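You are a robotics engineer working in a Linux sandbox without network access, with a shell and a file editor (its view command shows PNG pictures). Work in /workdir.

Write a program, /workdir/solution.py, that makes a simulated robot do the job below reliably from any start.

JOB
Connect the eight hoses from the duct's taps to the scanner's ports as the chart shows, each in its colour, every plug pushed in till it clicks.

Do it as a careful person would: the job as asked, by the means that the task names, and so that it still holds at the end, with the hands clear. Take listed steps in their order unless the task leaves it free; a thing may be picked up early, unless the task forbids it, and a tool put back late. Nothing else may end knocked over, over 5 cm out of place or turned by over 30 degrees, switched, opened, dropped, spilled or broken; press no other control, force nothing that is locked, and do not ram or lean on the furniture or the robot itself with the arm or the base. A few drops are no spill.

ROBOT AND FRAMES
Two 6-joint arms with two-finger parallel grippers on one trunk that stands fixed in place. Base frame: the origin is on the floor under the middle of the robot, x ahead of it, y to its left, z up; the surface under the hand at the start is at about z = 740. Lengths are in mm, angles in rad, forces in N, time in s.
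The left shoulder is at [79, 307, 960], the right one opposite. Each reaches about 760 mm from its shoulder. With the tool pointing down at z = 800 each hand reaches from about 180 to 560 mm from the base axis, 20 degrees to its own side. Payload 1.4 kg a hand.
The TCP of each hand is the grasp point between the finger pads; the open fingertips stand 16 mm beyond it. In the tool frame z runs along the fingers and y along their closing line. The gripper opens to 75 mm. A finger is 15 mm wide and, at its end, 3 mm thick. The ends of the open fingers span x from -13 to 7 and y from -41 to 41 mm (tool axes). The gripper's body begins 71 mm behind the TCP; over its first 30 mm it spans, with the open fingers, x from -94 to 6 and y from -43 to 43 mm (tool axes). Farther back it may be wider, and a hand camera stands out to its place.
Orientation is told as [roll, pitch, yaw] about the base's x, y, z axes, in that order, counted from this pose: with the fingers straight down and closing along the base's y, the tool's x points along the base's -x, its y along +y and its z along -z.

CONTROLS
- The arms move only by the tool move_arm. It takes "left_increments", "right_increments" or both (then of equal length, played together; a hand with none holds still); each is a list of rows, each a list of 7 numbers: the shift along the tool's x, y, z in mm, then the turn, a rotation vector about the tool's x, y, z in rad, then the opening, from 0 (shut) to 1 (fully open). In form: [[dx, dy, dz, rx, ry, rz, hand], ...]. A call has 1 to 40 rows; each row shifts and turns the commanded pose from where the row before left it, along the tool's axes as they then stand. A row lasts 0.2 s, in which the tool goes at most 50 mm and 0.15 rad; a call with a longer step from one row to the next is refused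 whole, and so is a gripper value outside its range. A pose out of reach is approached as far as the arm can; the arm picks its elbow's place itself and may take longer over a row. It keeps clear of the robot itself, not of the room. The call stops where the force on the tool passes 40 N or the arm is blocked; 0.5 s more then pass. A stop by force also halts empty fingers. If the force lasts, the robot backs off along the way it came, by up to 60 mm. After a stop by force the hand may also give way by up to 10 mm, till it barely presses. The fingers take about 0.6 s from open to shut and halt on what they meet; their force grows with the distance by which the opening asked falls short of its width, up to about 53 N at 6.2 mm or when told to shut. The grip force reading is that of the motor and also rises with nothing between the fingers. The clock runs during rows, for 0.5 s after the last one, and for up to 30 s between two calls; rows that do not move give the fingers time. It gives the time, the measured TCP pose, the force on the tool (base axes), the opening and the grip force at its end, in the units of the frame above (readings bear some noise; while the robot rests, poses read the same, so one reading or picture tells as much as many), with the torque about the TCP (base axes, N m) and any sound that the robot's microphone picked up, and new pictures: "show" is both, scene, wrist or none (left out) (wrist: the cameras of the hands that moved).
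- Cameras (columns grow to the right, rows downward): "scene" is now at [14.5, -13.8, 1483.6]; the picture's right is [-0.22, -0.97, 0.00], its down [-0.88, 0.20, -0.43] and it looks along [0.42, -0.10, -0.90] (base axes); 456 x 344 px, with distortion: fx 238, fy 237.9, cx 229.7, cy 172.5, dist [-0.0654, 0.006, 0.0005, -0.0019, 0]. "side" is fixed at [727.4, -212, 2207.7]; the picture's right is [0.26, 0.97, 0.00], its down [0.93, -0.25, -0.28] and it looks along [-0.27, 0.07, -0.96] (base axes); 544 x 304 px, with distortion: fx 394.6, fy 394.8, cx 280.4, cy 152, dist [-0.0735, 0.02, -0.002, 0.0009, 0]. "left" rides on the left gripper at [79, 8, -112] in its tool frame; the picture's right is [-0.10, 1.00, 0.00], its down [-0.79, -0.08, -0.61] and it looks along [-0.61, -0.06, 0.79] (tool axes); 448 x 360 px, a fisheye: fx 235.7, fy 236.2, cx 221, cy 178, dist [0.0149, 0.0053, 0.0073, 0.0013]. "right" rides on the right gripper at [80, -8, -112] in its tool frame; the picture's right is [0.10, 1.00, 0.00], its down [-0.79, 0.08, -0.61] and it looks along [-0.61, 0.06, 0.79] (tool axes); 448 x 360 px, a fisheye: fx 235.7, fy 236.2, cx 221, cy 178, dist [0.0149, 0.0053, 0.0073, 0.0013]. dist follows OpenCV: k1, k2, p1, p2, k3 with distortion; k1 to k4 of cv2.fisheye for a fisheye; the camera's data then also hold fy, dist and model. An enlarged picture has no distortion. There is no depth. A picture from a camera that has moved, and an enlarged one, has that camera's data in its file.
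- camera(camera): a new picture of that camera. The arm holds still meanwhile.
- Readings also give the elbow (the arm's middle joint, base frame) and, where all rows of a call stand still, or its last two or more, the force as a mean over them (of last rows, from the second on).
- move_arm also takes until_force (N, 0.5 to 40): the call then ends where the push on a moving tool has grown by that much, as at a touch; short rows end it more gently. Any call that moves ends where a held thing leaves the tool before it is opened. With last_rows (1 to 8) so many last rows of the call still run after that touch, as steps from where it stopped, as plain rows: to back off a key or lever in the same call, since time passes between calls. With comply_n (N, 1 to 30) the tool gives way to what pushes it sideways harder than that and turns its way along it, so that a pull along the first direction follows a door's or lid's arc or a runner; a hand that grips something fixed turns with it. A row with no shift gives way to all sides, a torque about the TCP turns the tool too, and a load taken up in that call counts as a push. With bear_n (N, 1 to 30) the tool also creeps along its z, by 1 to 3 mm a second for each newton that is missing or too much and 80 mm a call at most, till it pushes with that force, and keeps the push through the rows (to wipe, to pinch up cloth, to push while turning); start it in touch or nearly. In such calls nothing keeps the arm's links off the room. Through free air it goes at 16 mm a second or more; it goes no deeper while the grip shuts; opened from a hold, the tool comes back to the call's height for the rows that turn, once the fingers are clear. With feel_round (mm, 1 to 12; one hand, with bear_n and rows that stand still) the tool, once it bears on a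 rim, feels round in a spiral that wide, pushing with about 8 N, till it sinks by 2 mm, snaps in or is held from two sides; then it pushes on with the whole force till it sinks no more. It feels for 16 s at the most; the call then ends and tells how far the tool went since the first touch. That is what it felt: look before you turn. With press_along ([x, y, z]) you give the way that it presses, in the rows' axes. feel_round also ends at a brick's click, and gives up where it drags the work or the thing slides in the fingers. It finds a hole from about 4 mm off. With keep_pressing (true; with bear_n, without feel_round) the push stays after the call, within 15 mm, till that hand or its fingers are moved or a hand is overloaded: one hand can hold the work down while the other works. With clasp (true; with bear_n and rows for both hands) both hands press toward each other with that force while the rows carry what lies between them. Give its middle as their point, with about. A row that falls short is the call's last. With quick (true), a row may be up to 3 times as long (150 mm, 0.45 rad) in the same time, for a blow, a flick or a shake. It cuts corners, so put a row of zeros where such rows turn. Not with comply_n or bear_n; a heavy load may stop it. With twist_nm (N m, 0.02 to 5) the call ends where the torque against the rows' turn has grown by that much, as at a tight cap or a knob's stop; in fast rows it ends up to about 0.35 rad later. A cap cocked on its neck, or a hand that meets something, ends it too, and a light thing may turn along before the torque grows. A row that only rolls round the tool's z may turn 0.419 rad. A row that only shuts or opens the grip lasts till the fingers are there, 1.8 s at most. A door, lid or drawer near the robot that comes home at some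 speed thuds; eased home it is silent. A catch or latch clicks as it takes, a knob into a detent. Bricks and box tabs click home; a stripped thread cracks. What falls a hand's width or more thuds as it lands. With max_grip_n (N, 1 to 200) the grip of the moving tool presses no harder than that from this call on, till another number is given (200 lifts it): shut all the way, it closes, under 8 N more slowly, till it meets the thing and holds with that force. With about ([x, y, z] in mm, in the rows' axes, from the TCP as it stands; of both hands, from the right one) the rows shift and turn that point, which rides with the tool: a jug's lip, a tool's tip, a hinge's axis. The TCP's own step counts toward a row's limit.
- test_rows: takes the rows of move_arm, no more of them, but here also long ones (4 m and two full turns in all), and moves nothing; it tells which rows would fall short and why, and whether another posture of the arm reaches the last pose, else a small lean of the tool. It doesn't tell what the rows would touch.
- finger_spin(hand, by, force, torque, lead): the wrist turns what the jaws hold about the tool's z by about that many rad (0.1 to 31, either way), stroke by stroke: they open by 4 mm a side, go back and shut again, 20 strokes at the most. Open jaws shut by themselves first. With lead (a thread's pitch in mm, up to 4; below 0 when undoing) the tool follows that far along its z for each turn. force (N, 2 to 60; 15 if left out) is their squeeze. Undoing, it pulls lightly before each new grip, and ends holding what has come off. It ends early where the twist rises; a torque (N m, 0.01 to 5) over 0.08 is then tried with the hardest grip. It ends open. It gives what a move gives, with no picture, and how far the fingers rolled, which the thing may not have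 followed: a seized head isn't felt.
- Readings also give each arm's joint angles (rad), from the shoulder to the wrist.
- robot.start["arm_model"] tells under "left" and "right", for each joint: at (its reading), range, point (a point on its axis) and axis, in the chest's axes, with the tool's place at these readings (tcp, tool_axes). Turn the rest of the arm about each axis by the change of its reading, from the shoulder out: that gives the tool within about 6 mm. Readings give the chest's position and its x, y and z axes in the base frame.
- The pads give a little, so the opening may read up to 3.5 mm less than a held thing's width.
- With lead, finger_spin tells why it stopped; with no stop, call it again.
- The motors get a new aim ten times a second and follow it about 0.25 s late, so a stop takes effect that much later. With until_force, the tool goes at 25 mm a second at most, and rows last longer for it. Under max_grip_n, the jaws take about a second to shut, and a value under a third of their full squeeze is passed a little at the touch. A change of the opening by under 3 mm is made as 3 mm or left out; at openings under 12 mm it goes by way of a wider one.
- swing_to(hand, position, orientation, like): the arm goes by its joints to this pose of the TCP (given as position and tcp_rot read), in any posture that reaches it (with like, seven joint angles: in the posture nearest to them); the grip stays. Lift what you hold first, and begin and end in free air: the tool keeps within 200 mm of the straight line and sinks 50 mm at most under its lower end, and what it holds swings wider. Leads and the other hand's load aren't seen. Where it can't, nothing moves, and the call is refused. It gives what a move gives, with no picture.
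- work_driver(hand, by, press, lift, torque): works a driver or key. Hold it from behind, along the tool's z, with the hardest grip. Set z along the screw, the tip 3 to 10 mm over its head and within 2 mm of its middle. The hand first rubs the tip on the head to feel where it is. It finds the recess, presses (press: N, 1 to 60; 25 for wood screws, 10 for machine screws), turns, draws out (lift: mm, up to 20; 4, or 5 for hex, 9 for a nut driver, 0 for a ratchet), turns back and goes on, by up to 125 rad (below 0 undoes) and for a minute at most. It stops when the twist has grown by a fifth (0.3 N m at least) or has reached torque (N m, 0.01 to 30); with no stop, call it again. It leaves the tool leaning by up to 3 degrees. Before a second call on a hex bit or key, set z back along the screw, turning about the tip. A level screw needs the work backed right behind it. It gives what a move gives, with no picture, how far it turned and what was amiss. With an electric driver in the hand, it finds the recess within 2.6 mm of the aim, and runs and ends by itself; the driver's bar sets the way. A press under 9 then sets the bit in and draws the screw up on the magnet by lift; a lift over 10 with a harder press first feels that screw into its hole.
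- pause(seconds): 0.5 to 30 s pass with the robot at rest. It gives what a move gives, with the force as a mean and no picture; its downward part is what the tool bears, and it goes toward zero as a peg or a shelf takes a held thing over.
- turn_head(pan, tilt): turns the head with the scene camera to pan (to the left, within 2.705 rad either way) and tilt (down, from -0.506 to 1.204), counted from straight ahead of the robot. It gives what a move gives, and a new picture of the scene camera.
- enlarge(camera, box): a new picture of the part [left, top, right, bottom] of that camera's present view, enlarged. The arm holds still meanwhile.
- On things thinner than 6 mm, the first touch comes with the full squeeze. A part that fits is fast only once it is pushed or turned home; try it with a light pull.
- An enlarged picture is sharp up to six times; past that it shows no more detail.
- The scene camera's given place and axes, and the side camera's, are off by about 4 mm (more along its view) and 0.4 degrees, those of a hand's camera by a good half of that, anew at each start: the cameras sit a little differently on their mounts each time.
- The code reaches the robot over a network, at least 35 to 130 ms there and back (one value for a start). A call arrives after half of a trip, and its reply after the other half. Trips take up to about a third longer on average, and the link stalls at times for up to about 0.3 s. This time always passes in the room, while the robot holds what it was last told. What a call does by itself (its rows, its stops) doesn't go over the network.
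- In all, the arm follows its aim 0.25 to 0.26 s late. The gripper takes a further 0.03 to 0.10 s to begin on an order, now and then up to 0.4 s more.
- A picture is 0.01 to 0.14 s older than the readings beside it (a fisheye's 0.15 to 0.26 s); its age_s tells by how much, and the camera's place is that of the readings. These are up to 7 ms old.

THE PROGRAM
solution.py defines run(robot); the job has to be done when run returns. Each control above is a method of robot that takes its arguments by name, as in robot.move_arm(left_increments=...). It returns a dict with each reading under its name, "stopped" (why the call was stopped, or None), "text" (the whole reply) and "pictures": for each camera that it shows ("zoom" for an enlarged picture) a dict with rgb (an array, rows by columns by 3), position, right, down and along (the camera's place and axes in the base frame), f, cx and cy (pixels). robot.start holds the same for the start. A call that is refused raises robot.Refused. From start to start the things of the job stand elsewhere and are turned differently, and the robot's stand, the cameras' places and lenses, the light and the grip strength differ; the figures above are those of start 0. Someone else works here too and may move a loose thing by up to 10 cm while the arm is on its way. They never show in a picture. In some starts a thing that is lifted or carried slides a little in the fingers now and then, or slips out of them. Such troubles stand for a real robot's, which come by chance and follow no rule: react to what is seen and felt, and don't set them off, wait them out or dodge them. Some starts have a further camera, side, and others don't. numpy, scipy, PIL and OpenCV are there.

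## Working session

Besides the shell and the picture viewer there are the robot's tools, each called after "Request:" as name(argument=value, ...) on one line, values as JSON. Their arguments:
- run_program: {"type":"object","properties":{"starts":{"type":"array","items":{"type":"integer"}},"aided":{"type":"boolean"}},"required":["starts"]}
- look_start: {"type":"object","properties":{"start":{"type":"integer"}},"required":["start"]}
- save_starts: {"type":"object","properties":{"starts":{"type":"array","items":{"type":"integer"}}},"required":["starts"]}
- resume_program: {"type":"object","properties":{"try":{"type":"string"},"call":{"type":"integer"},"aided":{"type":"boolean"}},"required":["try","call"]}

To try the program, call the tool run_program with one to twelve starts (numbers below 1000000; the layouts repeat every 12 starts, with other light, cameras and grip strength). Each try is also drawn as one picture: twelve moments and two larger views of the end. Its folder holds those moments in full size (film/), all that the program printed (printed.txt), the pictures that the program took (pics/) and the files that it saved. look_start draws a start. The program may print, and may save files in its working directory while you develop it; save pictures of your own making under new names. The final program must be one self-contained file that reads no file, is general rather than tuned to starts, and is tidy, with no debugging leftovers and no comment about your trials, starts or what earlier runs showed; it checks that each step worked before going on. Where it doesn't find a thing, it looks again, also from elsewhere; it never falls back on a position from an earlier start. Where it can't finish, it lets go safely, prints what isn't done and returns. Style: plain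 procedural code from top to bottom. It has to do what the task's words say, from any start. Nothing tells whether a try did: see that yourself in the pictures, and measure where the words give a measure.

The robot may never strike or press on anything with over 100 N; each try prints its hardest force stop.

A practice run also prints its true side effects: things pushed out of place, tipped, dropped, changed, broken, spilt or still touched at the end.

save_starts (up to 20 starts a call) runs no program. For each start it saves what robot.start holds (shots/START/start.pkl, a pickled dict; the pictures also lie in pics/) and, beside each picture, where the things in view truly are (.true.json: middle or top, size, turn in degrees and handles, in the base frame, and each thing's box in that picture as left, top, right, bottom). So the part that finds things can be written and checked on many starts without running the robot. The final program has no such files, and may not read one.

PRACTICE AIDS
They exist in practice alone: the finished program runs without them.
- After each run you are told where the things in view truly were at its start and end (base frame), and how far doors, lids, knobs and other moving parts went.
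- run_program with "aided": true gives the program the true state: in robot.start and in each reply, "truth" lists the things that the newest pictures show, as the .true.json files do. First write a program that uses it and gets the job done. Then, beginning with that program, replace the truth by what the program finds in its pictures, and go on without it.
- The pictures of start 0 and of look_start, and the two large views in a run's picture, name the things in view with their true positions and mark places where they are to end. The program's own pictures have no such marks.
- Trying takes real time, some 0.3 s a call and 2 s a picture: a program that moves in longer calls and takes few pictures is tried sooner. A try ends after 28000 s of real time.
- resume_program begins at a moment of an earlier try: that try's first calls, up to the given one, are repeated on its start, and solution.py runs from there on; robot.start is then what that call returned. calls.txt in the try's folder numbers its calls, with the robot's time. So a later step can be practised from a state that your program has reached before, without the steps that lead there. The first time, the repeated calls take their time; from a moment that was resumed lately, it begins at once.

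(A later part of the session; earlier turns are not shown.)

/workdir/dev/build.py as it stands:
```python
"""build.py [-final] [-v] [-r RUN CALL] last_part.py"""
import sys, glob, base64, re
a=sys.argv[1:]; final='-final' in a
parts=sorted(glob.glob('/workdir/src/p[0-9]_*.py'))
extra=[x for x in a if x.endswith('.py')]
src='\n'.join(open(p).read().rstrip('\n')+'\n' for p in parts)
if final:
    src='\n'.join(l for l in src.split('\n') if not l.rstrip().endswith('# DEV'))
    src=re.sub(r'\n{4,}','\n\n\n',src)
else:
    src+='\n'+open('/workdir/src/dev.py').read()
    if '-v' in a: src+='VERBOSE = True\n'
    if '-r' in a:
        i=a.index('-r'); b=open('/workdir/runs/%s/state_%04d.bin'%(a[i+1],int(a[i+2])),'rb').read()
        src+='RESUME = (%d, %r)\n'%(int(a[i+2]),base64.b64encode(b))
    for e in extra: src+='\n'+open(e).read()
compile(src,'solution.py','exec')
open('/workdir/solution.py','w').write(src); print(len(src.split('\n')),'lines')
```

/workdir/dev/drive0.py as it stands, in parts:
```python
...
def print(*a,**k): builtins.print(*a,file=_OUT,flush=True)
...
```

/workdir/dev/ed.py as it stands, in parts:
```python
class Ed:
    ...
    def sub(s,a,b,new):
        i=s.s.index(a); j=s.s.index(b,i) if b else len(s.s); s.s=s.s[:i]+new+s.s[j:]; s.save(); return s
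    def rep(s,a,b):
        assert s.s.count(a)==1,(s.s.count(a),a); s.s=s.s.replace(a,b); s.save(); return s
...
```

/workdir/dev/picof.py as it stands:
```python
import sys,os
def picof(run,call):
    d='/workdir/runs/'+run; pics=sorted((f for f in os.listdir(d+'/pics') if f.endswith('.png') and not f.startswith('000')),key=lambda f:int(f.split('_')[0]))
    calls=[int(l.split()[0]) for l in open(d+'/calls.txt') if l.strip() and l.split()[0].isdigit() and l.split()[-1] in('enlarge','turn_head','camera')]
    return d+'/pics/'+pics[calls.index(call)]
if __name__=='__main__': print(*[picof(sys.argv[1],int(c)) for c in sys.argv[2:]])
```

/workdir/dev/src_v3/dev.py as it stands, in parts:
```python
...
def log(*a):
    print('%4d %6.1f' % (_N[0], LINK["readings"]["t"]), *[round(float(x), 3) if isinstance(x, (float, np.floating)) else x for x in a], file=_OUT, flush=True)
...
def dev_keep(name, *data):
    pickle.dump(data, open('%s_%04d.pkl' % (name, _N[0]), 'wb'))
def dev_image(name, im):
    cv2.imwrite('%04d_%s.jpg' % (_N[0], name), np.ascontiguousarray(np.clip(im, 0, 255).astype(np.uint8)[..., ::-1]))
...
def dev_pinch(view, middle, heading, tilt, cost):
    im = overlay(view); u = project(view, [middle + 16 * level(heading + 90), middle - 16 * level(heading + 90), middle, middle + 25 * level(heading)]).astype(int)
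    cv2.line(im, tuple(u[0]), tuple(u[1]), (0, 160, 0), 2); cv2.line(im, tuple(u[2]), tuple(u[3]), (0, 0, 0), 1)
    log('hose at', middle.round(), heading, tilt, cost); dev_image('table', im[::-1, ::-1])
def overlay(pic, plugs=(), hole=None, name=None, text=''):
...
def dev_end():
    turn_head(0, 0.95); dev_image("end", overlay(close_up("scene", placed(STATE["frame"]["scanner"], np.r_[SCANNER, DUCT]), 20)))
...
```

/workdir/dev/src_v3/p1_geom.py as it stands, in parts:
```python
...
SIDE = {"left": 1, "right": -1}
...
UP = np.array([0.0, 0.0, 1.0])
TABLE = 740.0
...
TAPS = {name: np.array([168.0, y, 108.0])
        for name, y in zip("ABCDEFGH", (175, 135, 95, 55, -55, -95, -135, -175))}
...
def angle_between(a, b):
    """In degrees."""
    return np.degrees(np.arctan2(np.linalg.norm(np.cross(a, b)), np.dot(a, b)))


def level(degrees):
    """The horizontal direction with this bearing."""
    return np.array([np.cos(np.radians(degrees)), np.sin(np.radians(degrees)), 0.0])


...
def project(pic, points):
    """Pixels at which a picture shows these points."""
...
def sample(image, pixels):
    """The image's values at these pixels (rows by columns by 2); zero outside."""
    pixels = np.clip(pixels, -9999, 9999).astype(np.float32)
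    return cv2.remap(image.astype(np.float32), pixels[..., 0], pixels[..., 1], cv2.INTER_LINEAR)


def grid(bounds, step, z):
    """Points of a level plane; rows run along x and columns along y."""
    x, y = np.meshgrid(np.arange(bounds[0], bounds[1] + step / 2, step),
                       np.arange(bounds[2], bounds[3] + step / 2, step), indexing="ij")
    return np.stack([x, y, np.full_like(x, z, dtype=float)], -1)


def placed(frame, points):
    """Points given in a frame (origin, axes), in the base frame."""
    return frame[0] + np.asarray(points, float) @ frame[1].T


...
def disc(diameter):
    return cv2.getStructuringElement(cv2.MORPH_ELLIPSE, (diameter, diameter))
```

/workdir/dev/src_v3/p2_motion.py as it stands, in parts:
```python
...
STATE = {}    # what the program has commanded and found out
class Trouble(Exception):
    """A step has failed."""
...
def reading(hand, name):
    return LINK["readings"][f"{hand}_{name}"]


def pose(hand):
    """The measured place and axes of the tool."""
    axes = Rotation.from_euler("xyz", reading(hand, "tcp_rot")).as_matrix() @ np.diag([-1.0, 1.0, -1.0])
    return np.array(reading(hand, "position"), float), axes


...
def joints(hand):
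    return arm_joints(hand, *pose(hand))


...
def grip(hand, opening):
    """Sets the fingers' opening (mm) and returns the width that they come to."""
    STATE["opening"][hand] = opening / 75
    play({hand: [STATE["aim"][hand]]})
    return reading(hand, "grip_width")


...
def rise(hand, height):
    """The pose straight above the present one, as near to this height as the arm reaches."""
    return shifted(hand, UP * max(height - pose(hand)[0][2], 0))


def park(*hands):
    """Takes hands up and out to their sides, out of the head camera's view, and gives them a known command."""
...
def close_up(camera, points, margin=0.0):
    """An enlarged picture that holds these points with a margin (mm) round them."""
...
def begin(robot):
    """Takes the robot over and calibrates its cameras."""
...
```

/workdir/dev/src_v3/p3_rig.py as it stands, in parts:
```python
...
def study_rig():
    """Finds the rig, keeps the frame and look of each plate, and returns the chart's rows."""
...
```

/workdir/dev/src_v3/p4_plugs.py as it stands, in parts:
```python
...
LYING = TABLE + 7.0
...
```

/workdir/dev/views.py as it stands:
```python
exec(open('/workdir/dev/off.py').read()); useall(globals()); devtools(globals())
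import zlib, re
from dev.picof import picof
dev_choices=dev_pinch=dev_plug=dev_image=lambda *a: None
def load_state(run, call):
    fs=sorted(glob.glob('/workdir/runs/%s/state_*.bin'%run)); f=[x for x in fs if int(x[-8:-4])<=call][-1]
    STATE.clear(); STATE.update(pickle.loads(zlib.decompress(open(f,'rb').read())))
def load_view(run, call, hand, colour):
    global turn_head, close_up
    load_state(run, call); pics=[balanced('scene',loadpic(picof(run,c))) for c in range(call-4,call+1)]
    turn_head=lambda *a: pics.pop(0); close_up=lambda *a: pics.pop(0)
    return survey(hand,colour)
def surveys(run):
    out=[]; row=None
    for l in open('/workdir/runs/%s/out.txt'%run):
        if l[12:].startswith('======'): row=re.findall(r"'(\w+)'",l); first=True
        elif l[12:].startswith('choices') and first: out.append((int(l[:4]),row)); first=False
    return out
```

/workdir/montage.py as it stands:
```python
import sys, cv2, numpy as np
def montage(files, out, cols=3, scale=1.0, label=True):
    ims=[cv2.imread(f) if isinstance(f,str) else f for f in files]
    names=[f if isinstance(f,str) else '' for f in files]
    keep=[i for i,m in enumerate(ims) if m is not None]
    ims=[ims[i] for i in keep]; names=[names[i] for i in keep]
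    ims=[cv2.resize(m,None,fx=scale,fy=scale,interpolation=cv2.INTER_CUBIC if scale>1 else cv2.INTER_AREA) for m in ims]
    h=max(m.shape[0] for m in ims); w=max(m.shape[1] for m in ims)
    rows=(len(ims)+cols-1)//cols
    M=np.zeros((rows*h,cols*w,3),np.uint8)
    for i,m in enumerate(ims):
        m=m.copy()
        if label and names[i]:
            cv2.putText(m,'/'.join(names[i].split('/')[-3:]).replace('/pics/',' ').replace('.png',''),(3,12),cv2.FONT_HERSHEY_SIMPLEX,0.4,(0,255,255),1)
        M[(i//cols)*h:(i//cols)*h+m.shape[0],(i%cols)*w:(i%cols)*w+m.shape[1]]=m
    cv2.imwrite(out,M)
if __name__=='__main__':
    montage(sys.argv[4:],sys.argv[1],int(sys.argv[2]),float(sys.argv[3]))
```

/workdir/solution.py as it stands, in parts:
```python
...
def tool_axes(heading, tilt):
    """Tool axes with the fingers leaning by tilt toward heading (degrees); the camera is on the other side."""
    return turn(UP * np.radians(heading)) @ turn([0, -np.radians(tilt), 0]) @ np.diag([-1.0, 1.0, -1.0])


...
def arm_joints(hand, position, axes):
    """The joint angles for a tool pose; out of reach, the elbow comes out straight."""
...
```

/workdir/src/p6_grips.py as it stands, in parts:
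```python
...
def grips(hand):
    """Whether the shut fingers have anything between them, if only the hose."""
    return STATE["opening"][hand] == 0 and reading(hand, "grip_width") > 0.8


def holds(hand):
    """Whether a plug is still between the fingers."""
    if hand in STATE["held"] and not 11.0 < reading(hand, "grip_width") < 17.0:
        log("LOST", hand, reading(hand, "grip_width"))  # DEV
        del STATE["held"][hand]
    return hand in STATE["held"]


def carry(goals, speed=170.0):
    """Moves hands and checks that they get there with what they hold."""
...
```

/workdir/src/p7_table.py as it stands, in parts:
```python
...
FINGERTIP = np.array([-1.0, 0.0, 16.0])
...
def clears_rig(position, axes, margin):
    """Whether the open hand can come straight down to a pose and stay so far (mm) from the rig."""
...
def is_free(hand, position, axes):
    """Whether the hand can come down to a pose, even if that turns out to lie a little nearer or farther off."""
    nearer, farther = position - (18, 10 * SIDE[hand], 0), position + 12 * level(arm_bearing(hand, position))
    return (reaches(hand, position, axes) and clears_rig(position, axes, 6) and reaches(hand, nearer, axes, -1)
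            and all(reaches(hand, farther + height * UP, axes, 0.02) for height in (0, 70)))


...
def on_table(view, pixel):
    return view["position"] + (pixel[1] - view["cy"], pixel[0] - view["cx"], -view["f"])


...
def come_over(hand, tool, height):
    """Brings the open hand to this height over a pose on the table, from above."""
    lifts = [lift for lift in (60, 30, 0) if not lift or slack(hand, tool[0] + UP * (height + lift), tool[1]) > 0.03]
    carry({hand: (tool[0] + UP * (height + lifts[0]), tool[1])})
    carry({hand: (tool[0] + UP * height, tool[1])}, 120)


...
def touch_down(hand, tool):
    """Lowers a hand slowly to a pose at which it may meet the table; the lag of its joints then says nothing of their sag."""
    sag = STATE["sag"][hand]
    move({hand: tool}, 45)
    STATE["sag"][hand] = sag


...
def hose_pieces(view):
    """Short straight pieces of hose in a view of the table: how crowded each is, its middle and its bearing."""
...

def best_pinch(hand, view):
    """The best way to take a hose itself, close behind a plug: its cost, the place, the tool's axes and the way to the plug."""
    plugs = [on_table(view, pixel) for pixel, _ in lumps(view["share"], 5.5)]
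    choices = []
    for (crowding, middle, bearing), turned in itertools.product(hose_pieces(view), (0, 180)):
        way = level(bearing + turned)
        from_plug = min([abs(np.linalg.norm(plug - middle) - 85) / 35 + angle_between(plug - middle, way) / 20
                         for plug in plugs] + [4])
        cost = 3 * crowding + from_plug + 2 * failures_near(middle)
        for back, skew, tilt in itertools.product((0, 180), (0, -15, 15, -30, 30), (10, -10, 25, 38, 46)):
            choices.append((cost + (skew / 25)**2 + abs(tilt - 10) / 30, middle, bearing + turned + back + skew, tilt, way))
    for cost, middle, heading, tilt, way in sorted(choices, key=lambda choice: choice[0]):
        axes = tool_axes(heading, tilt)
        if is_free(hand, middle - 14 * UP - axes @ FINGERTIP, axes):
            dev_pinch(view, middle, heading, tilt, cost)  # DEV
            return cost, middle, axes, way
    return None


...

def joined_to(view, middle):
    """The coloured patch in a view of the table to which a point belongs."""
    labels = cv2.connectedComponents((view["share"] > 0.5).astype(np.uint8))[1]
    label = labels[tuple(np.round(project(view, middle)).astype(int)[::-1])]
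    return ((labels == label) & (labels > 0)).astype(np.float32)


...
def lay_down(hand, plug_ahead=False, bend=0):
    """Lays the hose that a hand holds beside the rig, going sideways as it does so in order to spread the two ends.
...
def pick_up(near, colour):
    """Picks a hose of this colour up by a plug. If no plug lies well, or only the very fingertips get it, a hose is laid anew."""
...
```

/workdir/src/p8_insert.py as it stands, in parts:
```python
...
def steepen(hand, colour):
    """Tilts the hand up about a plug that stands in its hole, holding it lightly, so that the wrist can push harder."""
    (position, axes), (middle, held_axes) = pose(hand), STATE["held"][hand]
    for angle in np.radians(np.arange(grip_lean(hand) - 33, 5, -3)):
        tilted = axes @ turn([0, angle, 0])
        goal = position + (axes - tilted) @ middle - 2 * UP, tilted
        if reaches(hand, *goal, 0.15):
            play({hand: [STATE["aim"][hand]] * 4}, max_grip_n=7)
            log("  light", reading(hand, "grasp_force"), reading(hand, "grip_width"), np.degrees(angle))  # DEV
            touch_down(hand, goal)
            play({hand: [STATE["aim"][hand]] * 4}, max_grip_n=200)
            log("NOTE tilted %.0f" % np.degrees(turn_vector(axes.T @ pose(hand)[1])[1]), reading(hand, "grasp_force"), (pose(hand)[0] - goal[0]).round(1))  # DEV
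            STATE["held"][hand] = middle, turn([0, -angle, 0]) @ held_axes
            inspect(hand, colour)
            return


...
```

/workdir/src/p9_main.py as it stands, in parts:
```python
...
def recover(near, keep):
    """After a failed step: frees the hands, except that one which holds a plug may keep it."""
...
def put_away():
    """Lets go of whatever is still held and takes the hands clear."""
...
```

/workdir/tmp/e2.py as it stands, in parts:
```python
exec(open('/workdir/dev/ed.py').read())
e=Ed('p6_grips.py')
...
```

```bash
cd /workdir && python3 montage.py tmp/m.png 3 0.8 $(python3 dev/picof.py 049_start37 26 57 80 103) $(python3 dev/picof.py 049_start46 26 49 72 95 135) 2>&1 | tail -3; python3 -c "
import cv2; print(cv2.imread('/workdir/tmp/m.png').shape, cv2.imread('/workdir/runs/049_start37/film/05_61s.png').shape)"; ls runs/049_start46/film
```

```text
(1074, 1074, 3) (400, 640, 3)
00_0s.png
01_13s.png
02_32s.png
03_43s.png
04_61s.png
05_70s.png
06_93s.png
07_103s.png
08_124s.png
09_141s.png
10_162s.png
11_180s.png
```

View /workdir/tmp/m.png

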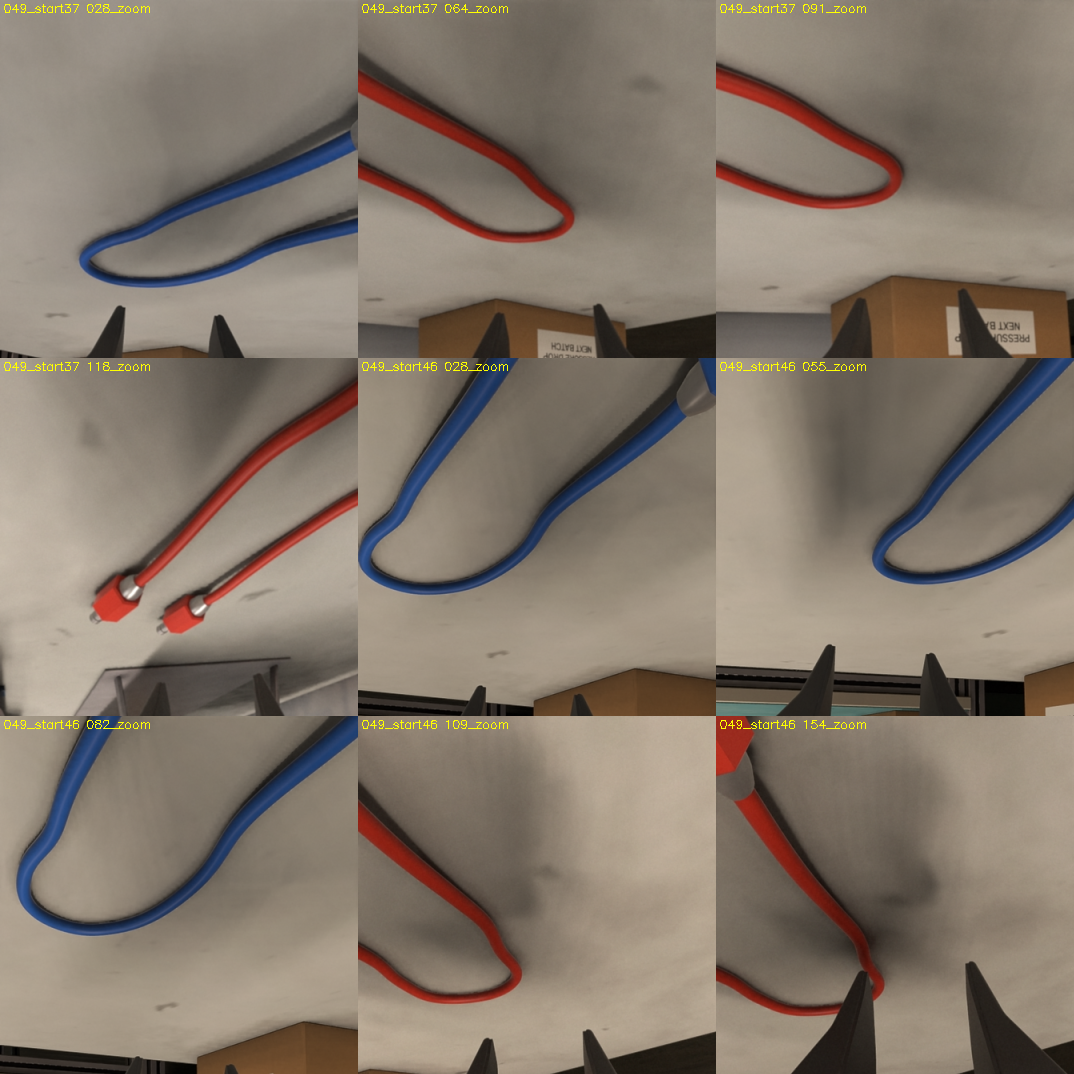

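View /workdir/runs/049_start37/film/05_61s.png

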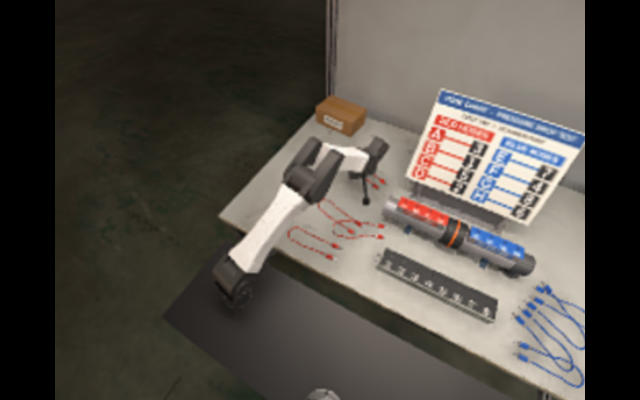

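```bash
cd /workdir && cat > dev/e34.py <<'EOF'
_survey = survey
def survey(hand, colour):
    view = _survey(hand, colour)
    n, lab, st, c = cv2.connectedComponentsWithStats(cv2.dilate((view['share'] > 0.5).astype(np.uint8), disc(7)))
    k = max((k for k in range(1, n) if st[k, 4] > 1500), key=lambda k: c[k][1])
    STATE["far"] = on_table(view, c[k]); log("far", STATE["far"].round())
    view["share"] = view["share"] * (lab == k) * (STATE["far"][0] > 600)
    return view
_feel = feel_down
def feel_down(hand):
    _feel(hand)
    pic = close_up(hand, placed(pose(hand), FINGERTIP), 40); dev_image("down", overlay(pic, text="%d down" % _N[0]))
    dev_keep("down", {**pic, 'rgb': np.clip(pic['rgb'], 0, 255).astype(np.uint8)}, pose(hand), hand)
    log("  tilt", angle_between(pose(hand)[1][:, 2], -UP), "F", reading(hand, "force"), "T", reading(hand, "torque"), "lag", np.round(1000 * (STATE["aim"][hand] - joints(hand))), "q", joints(hand))
    grip(hand, 0)
    pic = close_up(hand, placed(pose(hand), FINGERTIP), 40); dev_image("shut", overlay(pic, text="%d shut" % _N[0]))
def run(robot):
    begin(robot); park(*SIDE)
    STATE["chart"] = sorted(study_rig(), key=lambda row: (row[2] != "red", abs(TAPS[row[0]][1])))
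    for hand, colour in (("right", "blue"), ("left", "red")):
        for attempt in range(2):
            try:
                log("======", ("H", "0"))
                if survey(hand, colour)["share"].sum() == 0: break
                pick_up(hand, colour)
                if holds(hand): lay_down(hand)
                park(hand)
            except Trouble as t:
                log("TROUBLE", t); recover(hand, False); park(hand)
    put_away(); dev_end()
EOF
python3 dev/build.py dev/e34.py
```

```text
1929 lines
```

Request:
run_program(starts=[37,46])

```text
start 37: the program ran to its end; ended at 103 s after 101 calls; force stops 0; side effects: none; picture: runs/050_start37/film.png
truly, at the start (base frame, mm): red test hose middle [323.0, 267.0, 744.0]; red hose plug middle [306.0, 166.0, 747.0], turned -178.0 degrees; red hose plug middle [348.0, 167.0, 747.0], turned -178.0 degrees; red test hose middle [431.0, 150.0, 748.0]; red hose plug middle [451.0, 53.0, 747.0], turned -163.0 degrees; red hose plug middle [492.0, 65.0, 747.0], turned -163.0 degrees; red test hose middle [465.0, 238.0, 744.0]; red hose plug middle [420.0, 146.0, 747.0], turned 166.0 degrees; red hose plug middle [461.0, 136.0, 747.0], turned 166.0 degrees; red test hose middle [696.0, 234.0, 744.0]; red hose plug middle [644.0, 145.0, 747.0], turned 161.0 degrees; red hose plug middle [683.0, 132.0, 747.0], turned 161.0 degrees; blue test hose middle [315.0, -522.0, 746.0]; blue hose plug middle [296.0, -422.0, 747.0], turned 0.0 degrees; blue hose plug middle [329.0, -421.0, 747.0], turned 3.0 degrees; blue test hose middle [366.0, -503.0, 744.0]
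truly, at the end (base frame, mm): red test hose middle [323.0, 267.0, 744.0]; red hose plug middle [306.0, 166.0, 747.0], turned -178.0 degrees; red hose plug middle [348.0, 167.0, 747.0], turned -178.0 degrees; red test hose middle [431.0, 150.0, 748.0]; red hose plug middle [451.0, 53.0, 747.0], turned -163.0 degrees; red hose plug middle [492.0, 65.0, 747.0], turned -163.0 degrees; red test hose middle [465.0, 238.0, 744.0]; red hose plug middle [420.0, 146.0, 747.0], turned 166.0 degrees; red hose plug middle [461.0, 136.0, 747.0], turned 166.0 degrees; red test hose middle [697.0, 234.0, 744.0]; red hose plug middle [644.0, 145.0, 747.0], turned 159.0 degrees; red hose plug middle [683.0, 132.0, 747.0], turned 161.0 degrees; blue test hose middle [315.0, -522.0, 746.0]; blue hose plug middle [296.0, -422.0, 747.0], turned 0.0 degrees; blue hose plug middle [329.0, -421.0, 747.0], turned 3.0 degrees; blue test hose middle [366.0, -503.0, 744.0]

start 46: the program ran to its end; ended at 108 s after 101 calls; force stops 0; side effects: none; picture: runs/050_start46/film.png
truly, at the start (base frame, mm): red test hose middle [354.0, 208.0, 744.0]; red hose plug middle [292.0, 126.0, 747.0], turned 155.0 degrees; red hose plug middle [330.0, 108.0, 747.0], turned 155.0 degrees; red test hose middle [440.0, 205.0, 744.0]; red hose plug middle [451.0, 104.0, 747.0], turned -165.0 degrees; red hose plug middle [492.0, 115.0, 747.0], turned -165.0 degrees; red test hose middle [478.0, 297.0, 744.0]; red hose plug middle [473.0, 194.0, 747.0], turned -171.0 degrees; red hose plug middle [515.0, 201.0, 747.0], turned -171.0 degrees; red test hose middle [672.0, 297.0, 744.0]; red hose plug middle [620.0, 208.0, 747.0], turned 162.0 degrees; red hose plug middle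 [660.0, 195.0, 747.0], turned 162.0 degrees; blue test hose middle [324.0, -531.0, 745.0]; blue hose plug middle [305.0, -429.0, 747.0], turned 0.0 degrees; blue hose plug middle [354.0, -432.0, 747.0], turned -5.0 degrees; blue test hose middle [507.0, -394.0, 744.0]
truly, at the end (base frame, mm): red test hose middle [354.0, 208.0, 744.0]; red hose plug middle [292.0, 126.0, 747.0], turned 155.0 degrees; red hose plug middle [330.0, 108.0, 747.0], turned 155.0 degrees; red test hose middle [440.0, 205.0, 744.0]; red hose plug middle [451.0, 104.0, 747.0], turned -165.0 degrees; red hose plug middle [492.0, 115.0, 747.0], turned -165.0 degrees; red test hose middle [478.0, 297.0, 744.0]; red hose plug middle [473.0, 194.0, 747.0], turned -171.0 degrees; red hose plug middle [515.0, 201.0, 747.0], turned -170.0 degrees; red test hose middle [412.0, 361.0, 747.0]; red hose plug middle [380.0, 256.0, 751.0], turned 179.0 degrees; red hose plug middle [485.0, 273.0, 747.0], turned -150.0 degrees; blue test hose middle [324.0, -531.0, 745.0]; blue hose plug middle [305.0, -429.0, 747.0], turned 0.0 degrees; blue hose plug middle [354.0, -432.0, 747.0], turned -5.0 degrees; blue test hose middle [507.0, -394.0, 744.0]
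```

```bash
cd /workdir; grep -v "holes\|fit\|parked" runs/050_start37/out.txt | cut -c1-230; echo; grep -v "holes\|fit\|parked" runs/050_start46/out.txt | cut -c1-230; python3 montage.py tmp/m.png 4 0.7 $(ls runs/050_start37/*_{down,shut}.jpg | sort) $(ls runs/050_start46/*_{down,shut}.jpg | sort)
```

```text
   2    1.8 mount left [-1.55  1.52  1.77] [0.93 0.99 1.09]
   3    1.8 mount right [-1.26 -0.02  2.64] [0.94 1.   1.07]
   8    8.8 rig score 0.184 [ 392. -144.  740.]
  13    8.8 chart [0.97 0.98 0.97 0.98 0.97 0.95 0.97 0.95 0.94 0.98 0.96 0.98 0.99 0.9  0.99 0.95]
  13    8.8 ====== ('H', '0')
  18   11.0 far [ 677. -501.  747.]
  23   12.3 far [ 677. -501.  747.]
  23   12.3 choices 
  23   12.3 hose at [ 658. -529.  747.] 315 46 3.149
  23   12.3 spot (385, 20) -1
  28   22.5   move r [ 658. -517.  747.] err [ 4.3 -1.5 16.6] [-0.6 -0.8 -0.1] sag [  0  23   6 -13   2   2] F [-5.6, 1.7, 3.6]
  29   23.4   feel 10.1 [ 0.4 -0.8 -0.8] 753.1
  30   23.4   tilt 47.212 F [-3.3, 1.8, 6.4] T [0.0, 0.1, -0.05] lag [  2.  53.   0. -21.  10.  -1.] q [-0.28  1.25  0.65  0.24 -0.36 -0.36]
  33   25.4 pinched 3.1 [ 6.34 -3.57  6.19]
  34   27.1   move r [ 664. -521.  803.] err [ -3.    0.5 -13.2] [ 0.3  1.2 -0.1] sag [  0 -10   2  -3  -3   2] F [0.8, -0.2, -1.2]
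  42   45.1 ====== ('H', '0')
  47   46.1 far [ 480. -517.  747.]
  47   46.1 ====== ('H', '0')
  52   48.4 far [683. 213. 747.]
  57   49.7 far [683. 213. 747.]
  57   49.7 choices 
  57   49.7 hose at [663. 237. 747.] 405 46 2.759
  57   49.7 spot (455, 20) 1
  63   61.6   feel 9.3 [-0.6  0.4  0. ] 738.7
  64   61.6   tilt 46.526 F [-1.4, 0.4, 3.5] T [0.02, 0.06, -0.02] lag [ 1. 31. -5. -0. -4. -2.] q [-0.26  1.27  0.61  0.53  0.68  0.87]
  67   63.4 pinched 0.0 [-2.56  6.14 -8.9 ]
  68   65.0   move l [648. 229. 788.] err [-2.2  1.4 -9.5] [0.4 0.8 0. ] sag [ 1 -5 -2  4  3  2] F [0.3, 0.4, 0.3]
  68   65.0 TROUBLE the fingers did not close on the hose
  70   68.3   move l [645. 230. 888.] err [ -5.7   2.5 -15. ] [ 0.6  2.3 -0.1] sag [  1 -13 -21   3   3   2] F [5.0, -1.5, -0.5]
  73   74.2 ====== ('H', '0')
  78   75.3 far [684. 213. 747.]
  83   76.6 far [684. 213. 747.]
  83   76.6 choices 
  83   76.6 hose at [677. 265. 747.] 390 38 4.227
  83   76.6 spot (455, 20) 1
  84   82.4   move l [668. 260. 864.] err [ -6.3  -0.7 -12. ] [ 0.2  2.5 -0.3] sag [  1 -24  24 -30   2   1] F [5.1, 0.3, 1.1]
  85   84.0   move l [668. 260. 804.] err [ 6.1  0.3 12.6] [-0.5 -2.7  0.2] sag [ 1  4 -7  7  3  1] F [-4.1, 0.6, 1.0]
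  89   88.3   feel 9.4 [ 0.1  0.1 -1.1] 736.1
  90   88.3   tilt 38.102 F [-4.3, 0.8, 3.3] T [0.04, 0.03, 0.05] lag [-0. 32. -3.  2.  0. -5.] q [-0.13  1.24  0.65  0.46  0.38  0.54]
  93   90.2 pinched 0.0 [ -4.23   6.43 -11.39]
  94   91.7 TROUBLE the fingers did not close on the hose
  96   95.2   move l [656. 272. 888.] err [ -2.6   0.4 -11.8] [0.2 1.5 0.1] sag [  1 -12   7  -8   3   0] F [4.0, -0.1, -0.2]

   2    2.4 mount left [-1.48 -1.39  6.34] [0.91 0.99 1.12]
   3    2.4 mount right [ 1.95  0.22 -1.08] [0.92 0.99 1.11]
   8   10.0 rig score 0.206 [384. -92. 740.]
  13   10.0 chart [0.97 0.96 0.99 0.98 0.96 0.97 0.97 0.99 0.97 0.96 0.99 0.97 0.96 0.94 0.99 0.95]
  13   10.0 ====== ('H', '0')
  18   12.4 far [ 634. -459.  747.]
  23   14.1 far [ 634. -459.  747.]
  23   14.1 choices 
  23   14.1 hose at [ 658. -481.  747.] 300 46 2.421
  23   14.1 spot (385, 20) 1
  25   21.4   move r [ 652. -470.  802.] err [ 2.4 -0.3 11.2] [-0.  -1.1  0.4] sag [  0   0  18 -22 -10  -2] F [-3.2, 0.2, 3.2]
  27   23.4   move r [ 647. -467.  765.] err [10.  -0.7 48.6] [ 0.1 -3.   1.6] sag [  4  30  17 -30 -29 -19] F [-2.8, -0.4, 16.8]
  28   26.1   move r [ 647. -467.  747.] err [12.2  0.  64.7] [ 0.3 -2.3  2.4] sag [  6  30  30 -30 -30 -30] F [-10.7, -0.3, 24.1]
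  29   27.1   feel 9.7 [ 0.9  1.1 -0.9] 801.0
  30   27.1   tilt 46.787 F [-11.1, 0.1, 26.9] T [3.34, 1.95, 1.13] lag [  11.  158.   48. -121.  -80.  -68.] q [-0.17  1.16  0.61  0.49 -0.54 -0.66]
  33   29.2 pinched 0.0 [14.11  1.58 53.53]
  34   31.3   move r [ 660. -466.  851.] err [ -5.7  -0.5 -32.7] [ 0.2  1.9 -0.5] sag [  4  -8 -12   1 -29 -19] F [-0.6, -0.9, -0.9]
  34   31.3 TROUBLE the fingers did not close on the hose
  39   41.5 ====== ('H', '0')
  44   42.6 far [ 634. -459.  747.]
  49   44.3 far [ 634. -459.  747.]
  49   44.3 choices 
  49   44.3 hose at [ 607. -515.  747.] 285 46 2.814
  49   44.3 spot (385, 20) -1
  50   49.9   move r [ 604. -503.  862.] err [3.3 2.1 9. ] [ 0.1 -1.   0.3] sag [-2  7  9 -5 -4  0] F [-0.3, -0.2, 0.2]
  55   56.0   feel 8.9 [ 1.  -1.3 -0.3] 742.2
  56   56.0   tilt 46.818 F [-1.0, 0.1, 3.4] T [0.05, -0.05, 0.03] lag [-1. 35. 13. -4.  2.  0.] q [-0.22  1.18  0.78  0.48 -0.7  -0.93]
  59   58.1 pinched 0.0 [ 6.74 -4.48 -4.19]
  60   59.7 TROUBLE the fingers did not close on the hose
  65   68.7 ====== ('H', '0')
  70   70.8 far [655. 272. 747.]
  75   72.4 far [655. 272. 747.]
  75   72.4 choices 
  75   72.4 hose at [635. 295. 747.] 405 38 2.455
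  75   72.4 spot (455, 20) 1
  80   83.4   move l [651. 282. 749.] err [ 0.3  2.  15.1] [ 1.2 -0.1  0.2] sag [  0  21   5 -19 -13   5] F [-2.9, 0.6, 6.4]
  81   84.5   feel 9.2 [-0.5 -0.2 -0.5] 751.8
  82   84.5   tilt 39.329 F [-5.4, 0.7, 8.0] T [-0.06, -0.03, -0.02] lag [ -0.  52.  13. -37. -24.  11.] q [-0.13  1.25  0.55  0.65  0.54  0.78]
  85   86.6 pinched 3.0 [4.56 1.95 4.44]
  86   88.5   move l [656. 284. 803.] err [ -5.3   0.9 -11.6] [ 0.4  1.5 -0.1] sag [ -2  -4 -13   5   3   2] F [-0.6, 0.7, -0.5]
  94  105.2 ====== ('H', '0')
  99  106.3 far [410. 255. 747.]
```

View /workdir/tmp/m.png

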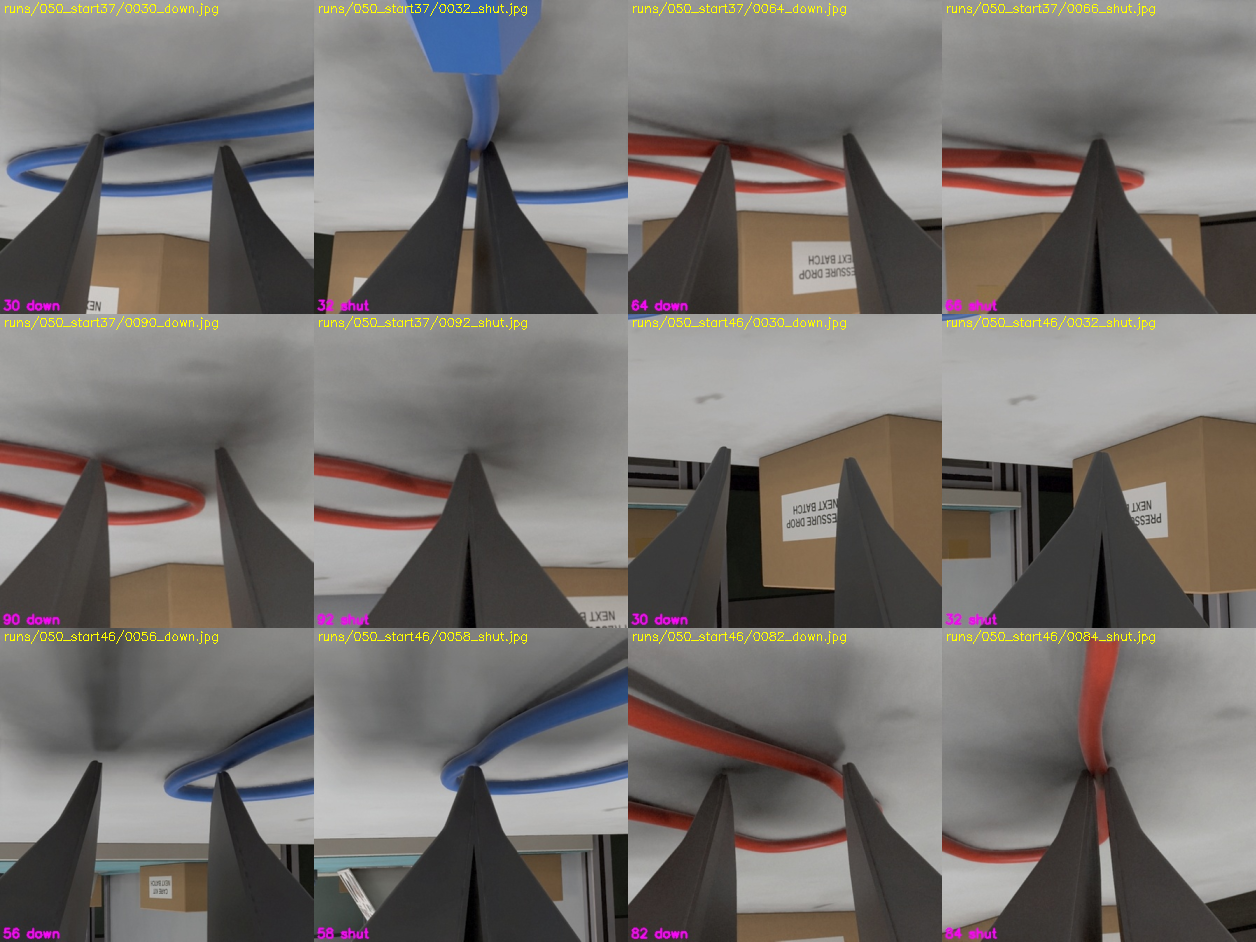

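```bash
cd /workdir && python3 dev/build.py >/dev/null && cat > /tmp/q.py <<'EOF'
import sys; sys.path.insert(0,'/workdir'); import os; os.chdir('/workdir/tmp')
from solution import *
for hand,m,h,t in (('left',(668,298+19,747),420,46),('left',(657,298,747),420,46),('left',(644,289,767),420,38),('left',(613,270,806),405,25),('right',(658,-516,747),315,46)):
    print(hand,m,arm_joints(hand,np.array(m,float),tool_axes(h,t)))
EOF
python3 /tmp/q.py; cat dev/ed.py; cat dev/o20.py; grep -n "top_view\|FINGERTIP\|LYING" src/*.py | cut -c1-150
```

```text
left (668, 317, 747) [-0.11  1.57  0.    0.94  0.72  1.  ]
left (657, 298, 747) [-0.14  1.44  0.26  0.83  0.73  1.05]
left (644, 289, 767) [-0.13  1.42  0.16  1.03  0.6   1.08]
left (613, 270, 806) [-0.1   1.16  0.49  0.96  0.33  0.83]
right (658, -516, 747) [-0.28  1.26  0.67  0.23 -0.36 -0.37]
class Ed:
    def __init__(s,f): s.f='/workdir/src/'+f; s.s=open(s.f).read()
    def sub(s,a,b,new):
        i=s.s.index(a); j=s.s.index(b,i) if b else len(s.s); s.s=s.s[:i]+new+s.s[j:]; s.save(); return s
    def rep(s,a,b):
        assert s.s.count(a)==1,(s.s.count(a),a); s.s=s.s.replace(a,b); s.save(); return s
    def save(s): open(s.f,'w').write(s.s)
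exec(open('/workdir/dev/views.py').read())
for s in map(int,sys.argv[1:]):
    run='047_start%d'%s; sv=surveys(run)
    for tap,hand in (('D','left'),('E','right')):
        call,row=[x for x in sv if x[1][0]==tap][0]
        view=load_view(run,call,hand,row[2]); STATE['failed at']=[]
        STATE['done']=[r for r in STATE['chart'] if r[2]==row[2]][:3]
        n,lab,st,_=cv2.connectedComponentsWithStats(cv2.dilate((view['share']>0.5).astype(np.uint8),disc(7)))
        for k in range(1,n):
            if st[k,4]<1500: continue
            v={**view,'share':view['share']*(lab==k)}
            c=on_table(v,(st[k,0]+st[k,2]/2,st[k,1]+st[k,3]/2))
            pl=best_plug(hand,v); pi=best_pinch(hand,v); t=''
            if pi:
                ax=pi[2]; b=arm_bearing(hand,pi[1]); hd=np.degrees(np.arctan2(-ax[0,1],ax[1,1]))
                t='pinch %.1f at %s r %.0f rel %.0f tilt %.0f skew %.0f'%(pi[0],pi[1][:2].round(),np.linalg.norm((pi[1]-arm_base(hand))[:2]),(hd-b+180)%360-180,np.degrees(np.arcsin(ax[:,2]@level(hd))),np.degrees(np.arcsin(abs(pi[3]@ax[:,1]))))
            print(s,hand[0],c[:2].round(),st[k,4],'plug',pl and '%.1f'%pl[0],t)
src/p4_plugs.py:23:LYING = TABLE + 7.0
src/p4_plugs.py:174:    for pixel, _ in lumps(pic["share"], 4.8 * pic["f"] / (pic["position"][2] - LYING) * max(-pic["along"][2], 0.5)):
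src/p4_plugs.py:177:            middle = pic["position"] + ray * (LYING - pic["position"][2]) / ray[2]
src/p7_table.py:17:FINGERTIP = np.array([-1.0, 0.0, 16.0])
src/p7_table.py:51:def beside_rig(hand, distance, x=0.0, z=LYING):
src/p7_table.py:56:def top_view(rgb, eye, bounds, colour):
src/p7_table.py:59:            "along": (0, 0, -1), "f": eye[2] - LYING, "cx": eye[1] - bounds[2], "cy": eye[0] - bounds[0]}
src/p7_table.py:74:    return top_view(head_view(grid(bounds, 1, LYING), 2, 2), eye, bounds, colour)
src/p7_table.py:138:        tip = placed(pose(hand), FINGERTIP)
src/p7_table.py:141:        log("  feel", round(free_fall, 1), (placed(pose(hand), FINGERTIP) - tip).round(1), round(placed(pose(hand), FINGERTIP)[2],
src/p7_table.py:142:        if (tip - placed(pose(hand), FINGERTIP))[2] < 0.5 * free_fall:
src/p7_table.py:205:        if is_free(hand, middle - 14 * UP - axes @ FINGERTIP, axes):
src/p7_table.py:214:    come_over(hand, (middle - axes @ FINGERTIP, axes), 45)
src/p7_table.py:217:    view = top_view(sample(pic["rgb"], project(pic, grid(bounds, 1, LYING))), pic["position"], bounds, colour)
src/p7_table.py:222:    carry({hand: (middle + 8 * UP - axes @ FINGERTIP, axes)}, 80)
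src/p7_table.py:223:    touch_down(hand, (middle - 10 * UP - axes @ FINGERTIP, axes))
src/p7_table.py:226:    log("pinched", reading(hand, "grip_width"), placed(pose(hand), FINGERTIP) - middle)  # DEV
```

```bash
cd /workdir && python3 - <<'EOF'
exec(open('/workdir/dev/ed.py').read()); e=Ed('p7_table.py')
e.rep("FINGERTIP = np.array([-1.0, 0.0, 16.0])","FINGERTIP = np.array([3.0, 0.0, 16.0])")
e.rep('''def top_view(rgb, eye, bounds, colour):
    """A picture of these bounds of the table, one pixel to the mm, with its share of a hose colour outside the rig."""''',
'''def top_view(rgb, eye, bounds, colour, z=LYING):
    """A picture of these bounds of the table, one pixel to the mm, with its share of a hose colour outside the rig."""''')
e.rep('"f": eye[2] - LYING, "cx"','"f": eye[2] - z, "cx"')
e.sub('''    for cost, middle, heading, tilt, way in sorted(choices, key=lambda choice: choice[0]):''','def joined_to','''    best = None
    for cost, middle, heading, tilt, way in sorted(choices, key=lambda choice: choice[0]):
        if best is not None and cost > best[0]:
            break
        tool = pinch_pose(middle - 10 * UP, tool_axes(heading, tilt))
        if is_free(hand, *tool):
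            cost += 6 * max(0.6 - arm_joints(hand, *tool)[2], 0) + 1.5 * (not clears_rig(*tool, 20))
            if best is None or cost < best[0]:
                best = cost, middle, tool[1], way
                chosen = middle, heading, tilt, cost  # DEV
    if best is not None: dev_pinch(view, *chosen)  # DEV
    return best


def find_hose(hand, colour, middle, axes):
    """The point of a hose near this one, and at its height, that the hand can take, as the hand's camera sees it."""
    bounds = np.round(np.repeat(middle[:2], 2)) + (-60, 60, -60, 60)
    pic = close_up(hand, middle, 60)
    view = top_view(sample(pic["rgb"], project(pic, grid(bounds, 1, middle[2]))), pic["position"], bounds, colour, middle[2])
    pieces = [place for _, place, bearing in hose_pieces(view)
              if abs(level(bearing) @ axes[:, 1]) < 0.75 and np.linalg.norm(place - middle) < 35
              and arm_joints(hand, *pinch_pose(place, axes))[2] > 0.3]
    if not pieces:
        raise Trouble("the hose is not where it was seen")
    return min(pieces, key=lambda place: np.linalg.norm(place - middle))


def pinch_hose(hand, colour, middle, axes):
    """Takes a hose itself, with the fingertips resting lightly on the table.

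    The camera judges the hose's place by its height; after a miss, that is known from where the table was felt.
    """
    for _ in range(3):
        STATE["opening"][hand] = 32 / 75
        come_over(hand, pinch_pose(middle, axes), 45)
        middle = find_hose(hand, colour, middle, axes)
        carry({hand: pinch_pose(middle + 10 * UP, axes)}, 80)
        if placed(pose(hand), FINGERTIP)[2] > TABLE + 42:
            raise Trouble("the hand is held up over the hose")
        touch_down(hand, pinch_pose(middle - 8 * UP, axes))
        feel_down(hand)
        dev_image("down", overlay(close_up(hand, placed(pose(hand), FINGERTIP), 40), text="%d down" % _N[0]))  # DEV
        grip(hand, 0)
        log("pinched", reading(hand, "grip_width"), placed(pose(hand), FINGERTIP) - middle, "elbow", joints(hand)[2])  # DEV
        middle[2] = placed(pose(hand), FINGERTIP)[2] + 1
        carry({hand: rise(hand, pose(hand)[0][2] + 40)}, 100)
        if grips(hand):
            return
    raise Trouble("the fingers did not close on the hose")


''')
e.rep('''def best_pinch(hand, view):''','''def pinch_pose(place, axes):
    return place - axes @ FINGERTIP, axes


def best_pinch(hand, view):''')
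EOF
sed -i '/^_feel = feel_down/,/^def run/{/^def run/!d}' dev/e34.py; cat dev/e34.py | head -12; python3 dev/build.py && python3 dev/o20.py 37 39 40 42 45 46 | awk '$0 ~ /plug None/'
```

```text
_survey = survey
def survey(hand, colour):
    view = _survey(hand, colour)
    n, lab, st, c = cv2.connectedComponentsWithStats(cv2.dilate((view['share'] > 0.5).astype(np.uint8), disc(7)))
    k = max((k for k in range(1, n) if st[k, 4] > 1500), key=lambda k: c[k][1])
    STATE["far"] = on_table(view, c[k]); log("far", STATE["far"].round())
    view["share"] = view["share"] * (lab == k) * (STATE["far"][0] > 600)
    return view
def run(robot):
    begin(robot); park(*SIDE)
    STATE["chart"] = sorted(study_rig(), key=lambda row: (row[2] != "red", abs(TAPS[row[0]][1])))
    for hand, colour in (("right", "blue"), ("left", "red")):
1924 lines
37 l [681. 218.] 4885 plug None pinch 3.1 at [670. 259.] r 611 rel 49 tilt 46 skew 15
37 r [ 674. -505.] 5040 plug None pinch 4.7 at [ 658. -530.] r 641 rel -24 tilt 46 skew 30
39 l [416. 192.] 3488 plug None pinch 4.0 at [426. 212.] r 376 rel -46 tilt 10 skew 0
39 r [ 686. -438.] 4949 plug None pinch 4.0 at [ 681. -494.] r 651 rel -28 tilt 46 skew 30
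40 l [642. 296.] 3739 plug None pinch 4.5 at [619. 361.] r 562 rel 39 tilt 25 skew 0
40 r [ 711. -386.] 4753 plug None pinch 2.9 at [ 702. -411.] r 652 rel -20 tilt 46 skew 30
42 l [428. 315.] 3524 plug None pinch 4.0 at [385. 333.] r 327 rel -66 tilt 10 skew 0
42 l [574. 364.] 3394 plug None pinch 4.0 at [525. 399.] r 475 rel -102 tilt 10 skew 0
42 r [ 675. -303.] 5118 plug None pinch 3.6 at [ 706. -316.] r 646 rel -29 tilt 46 skew 30
45 l [552. 319.] 7473 plug None pinch 1.0 at [530. 362.] r 474 rel -113 tilt 10 skew 0
45 r [ 676. -359.] 4831 plug None pinch 2.1 at [ 672. -393.] r 619 rel -36 tilt 46 skew 15
46 l [654. 276.] 4987 plug None pinch 2.5 at [635. 295.] r 575 rel 45 tilt 38 skew 30
46 r [ 636. -464.] 5240 plug None pinch 3.1 at [ 606. -524.] r 590 rel -53 tilt 46 skew 15
```

```bash
cd /workdir && sed -i 's/max_grip_n=7)/max_grip_n=4)/' src/p8_insert.py && python3 dev/build.py dev/e33.py
```

```text
1952 lines
```

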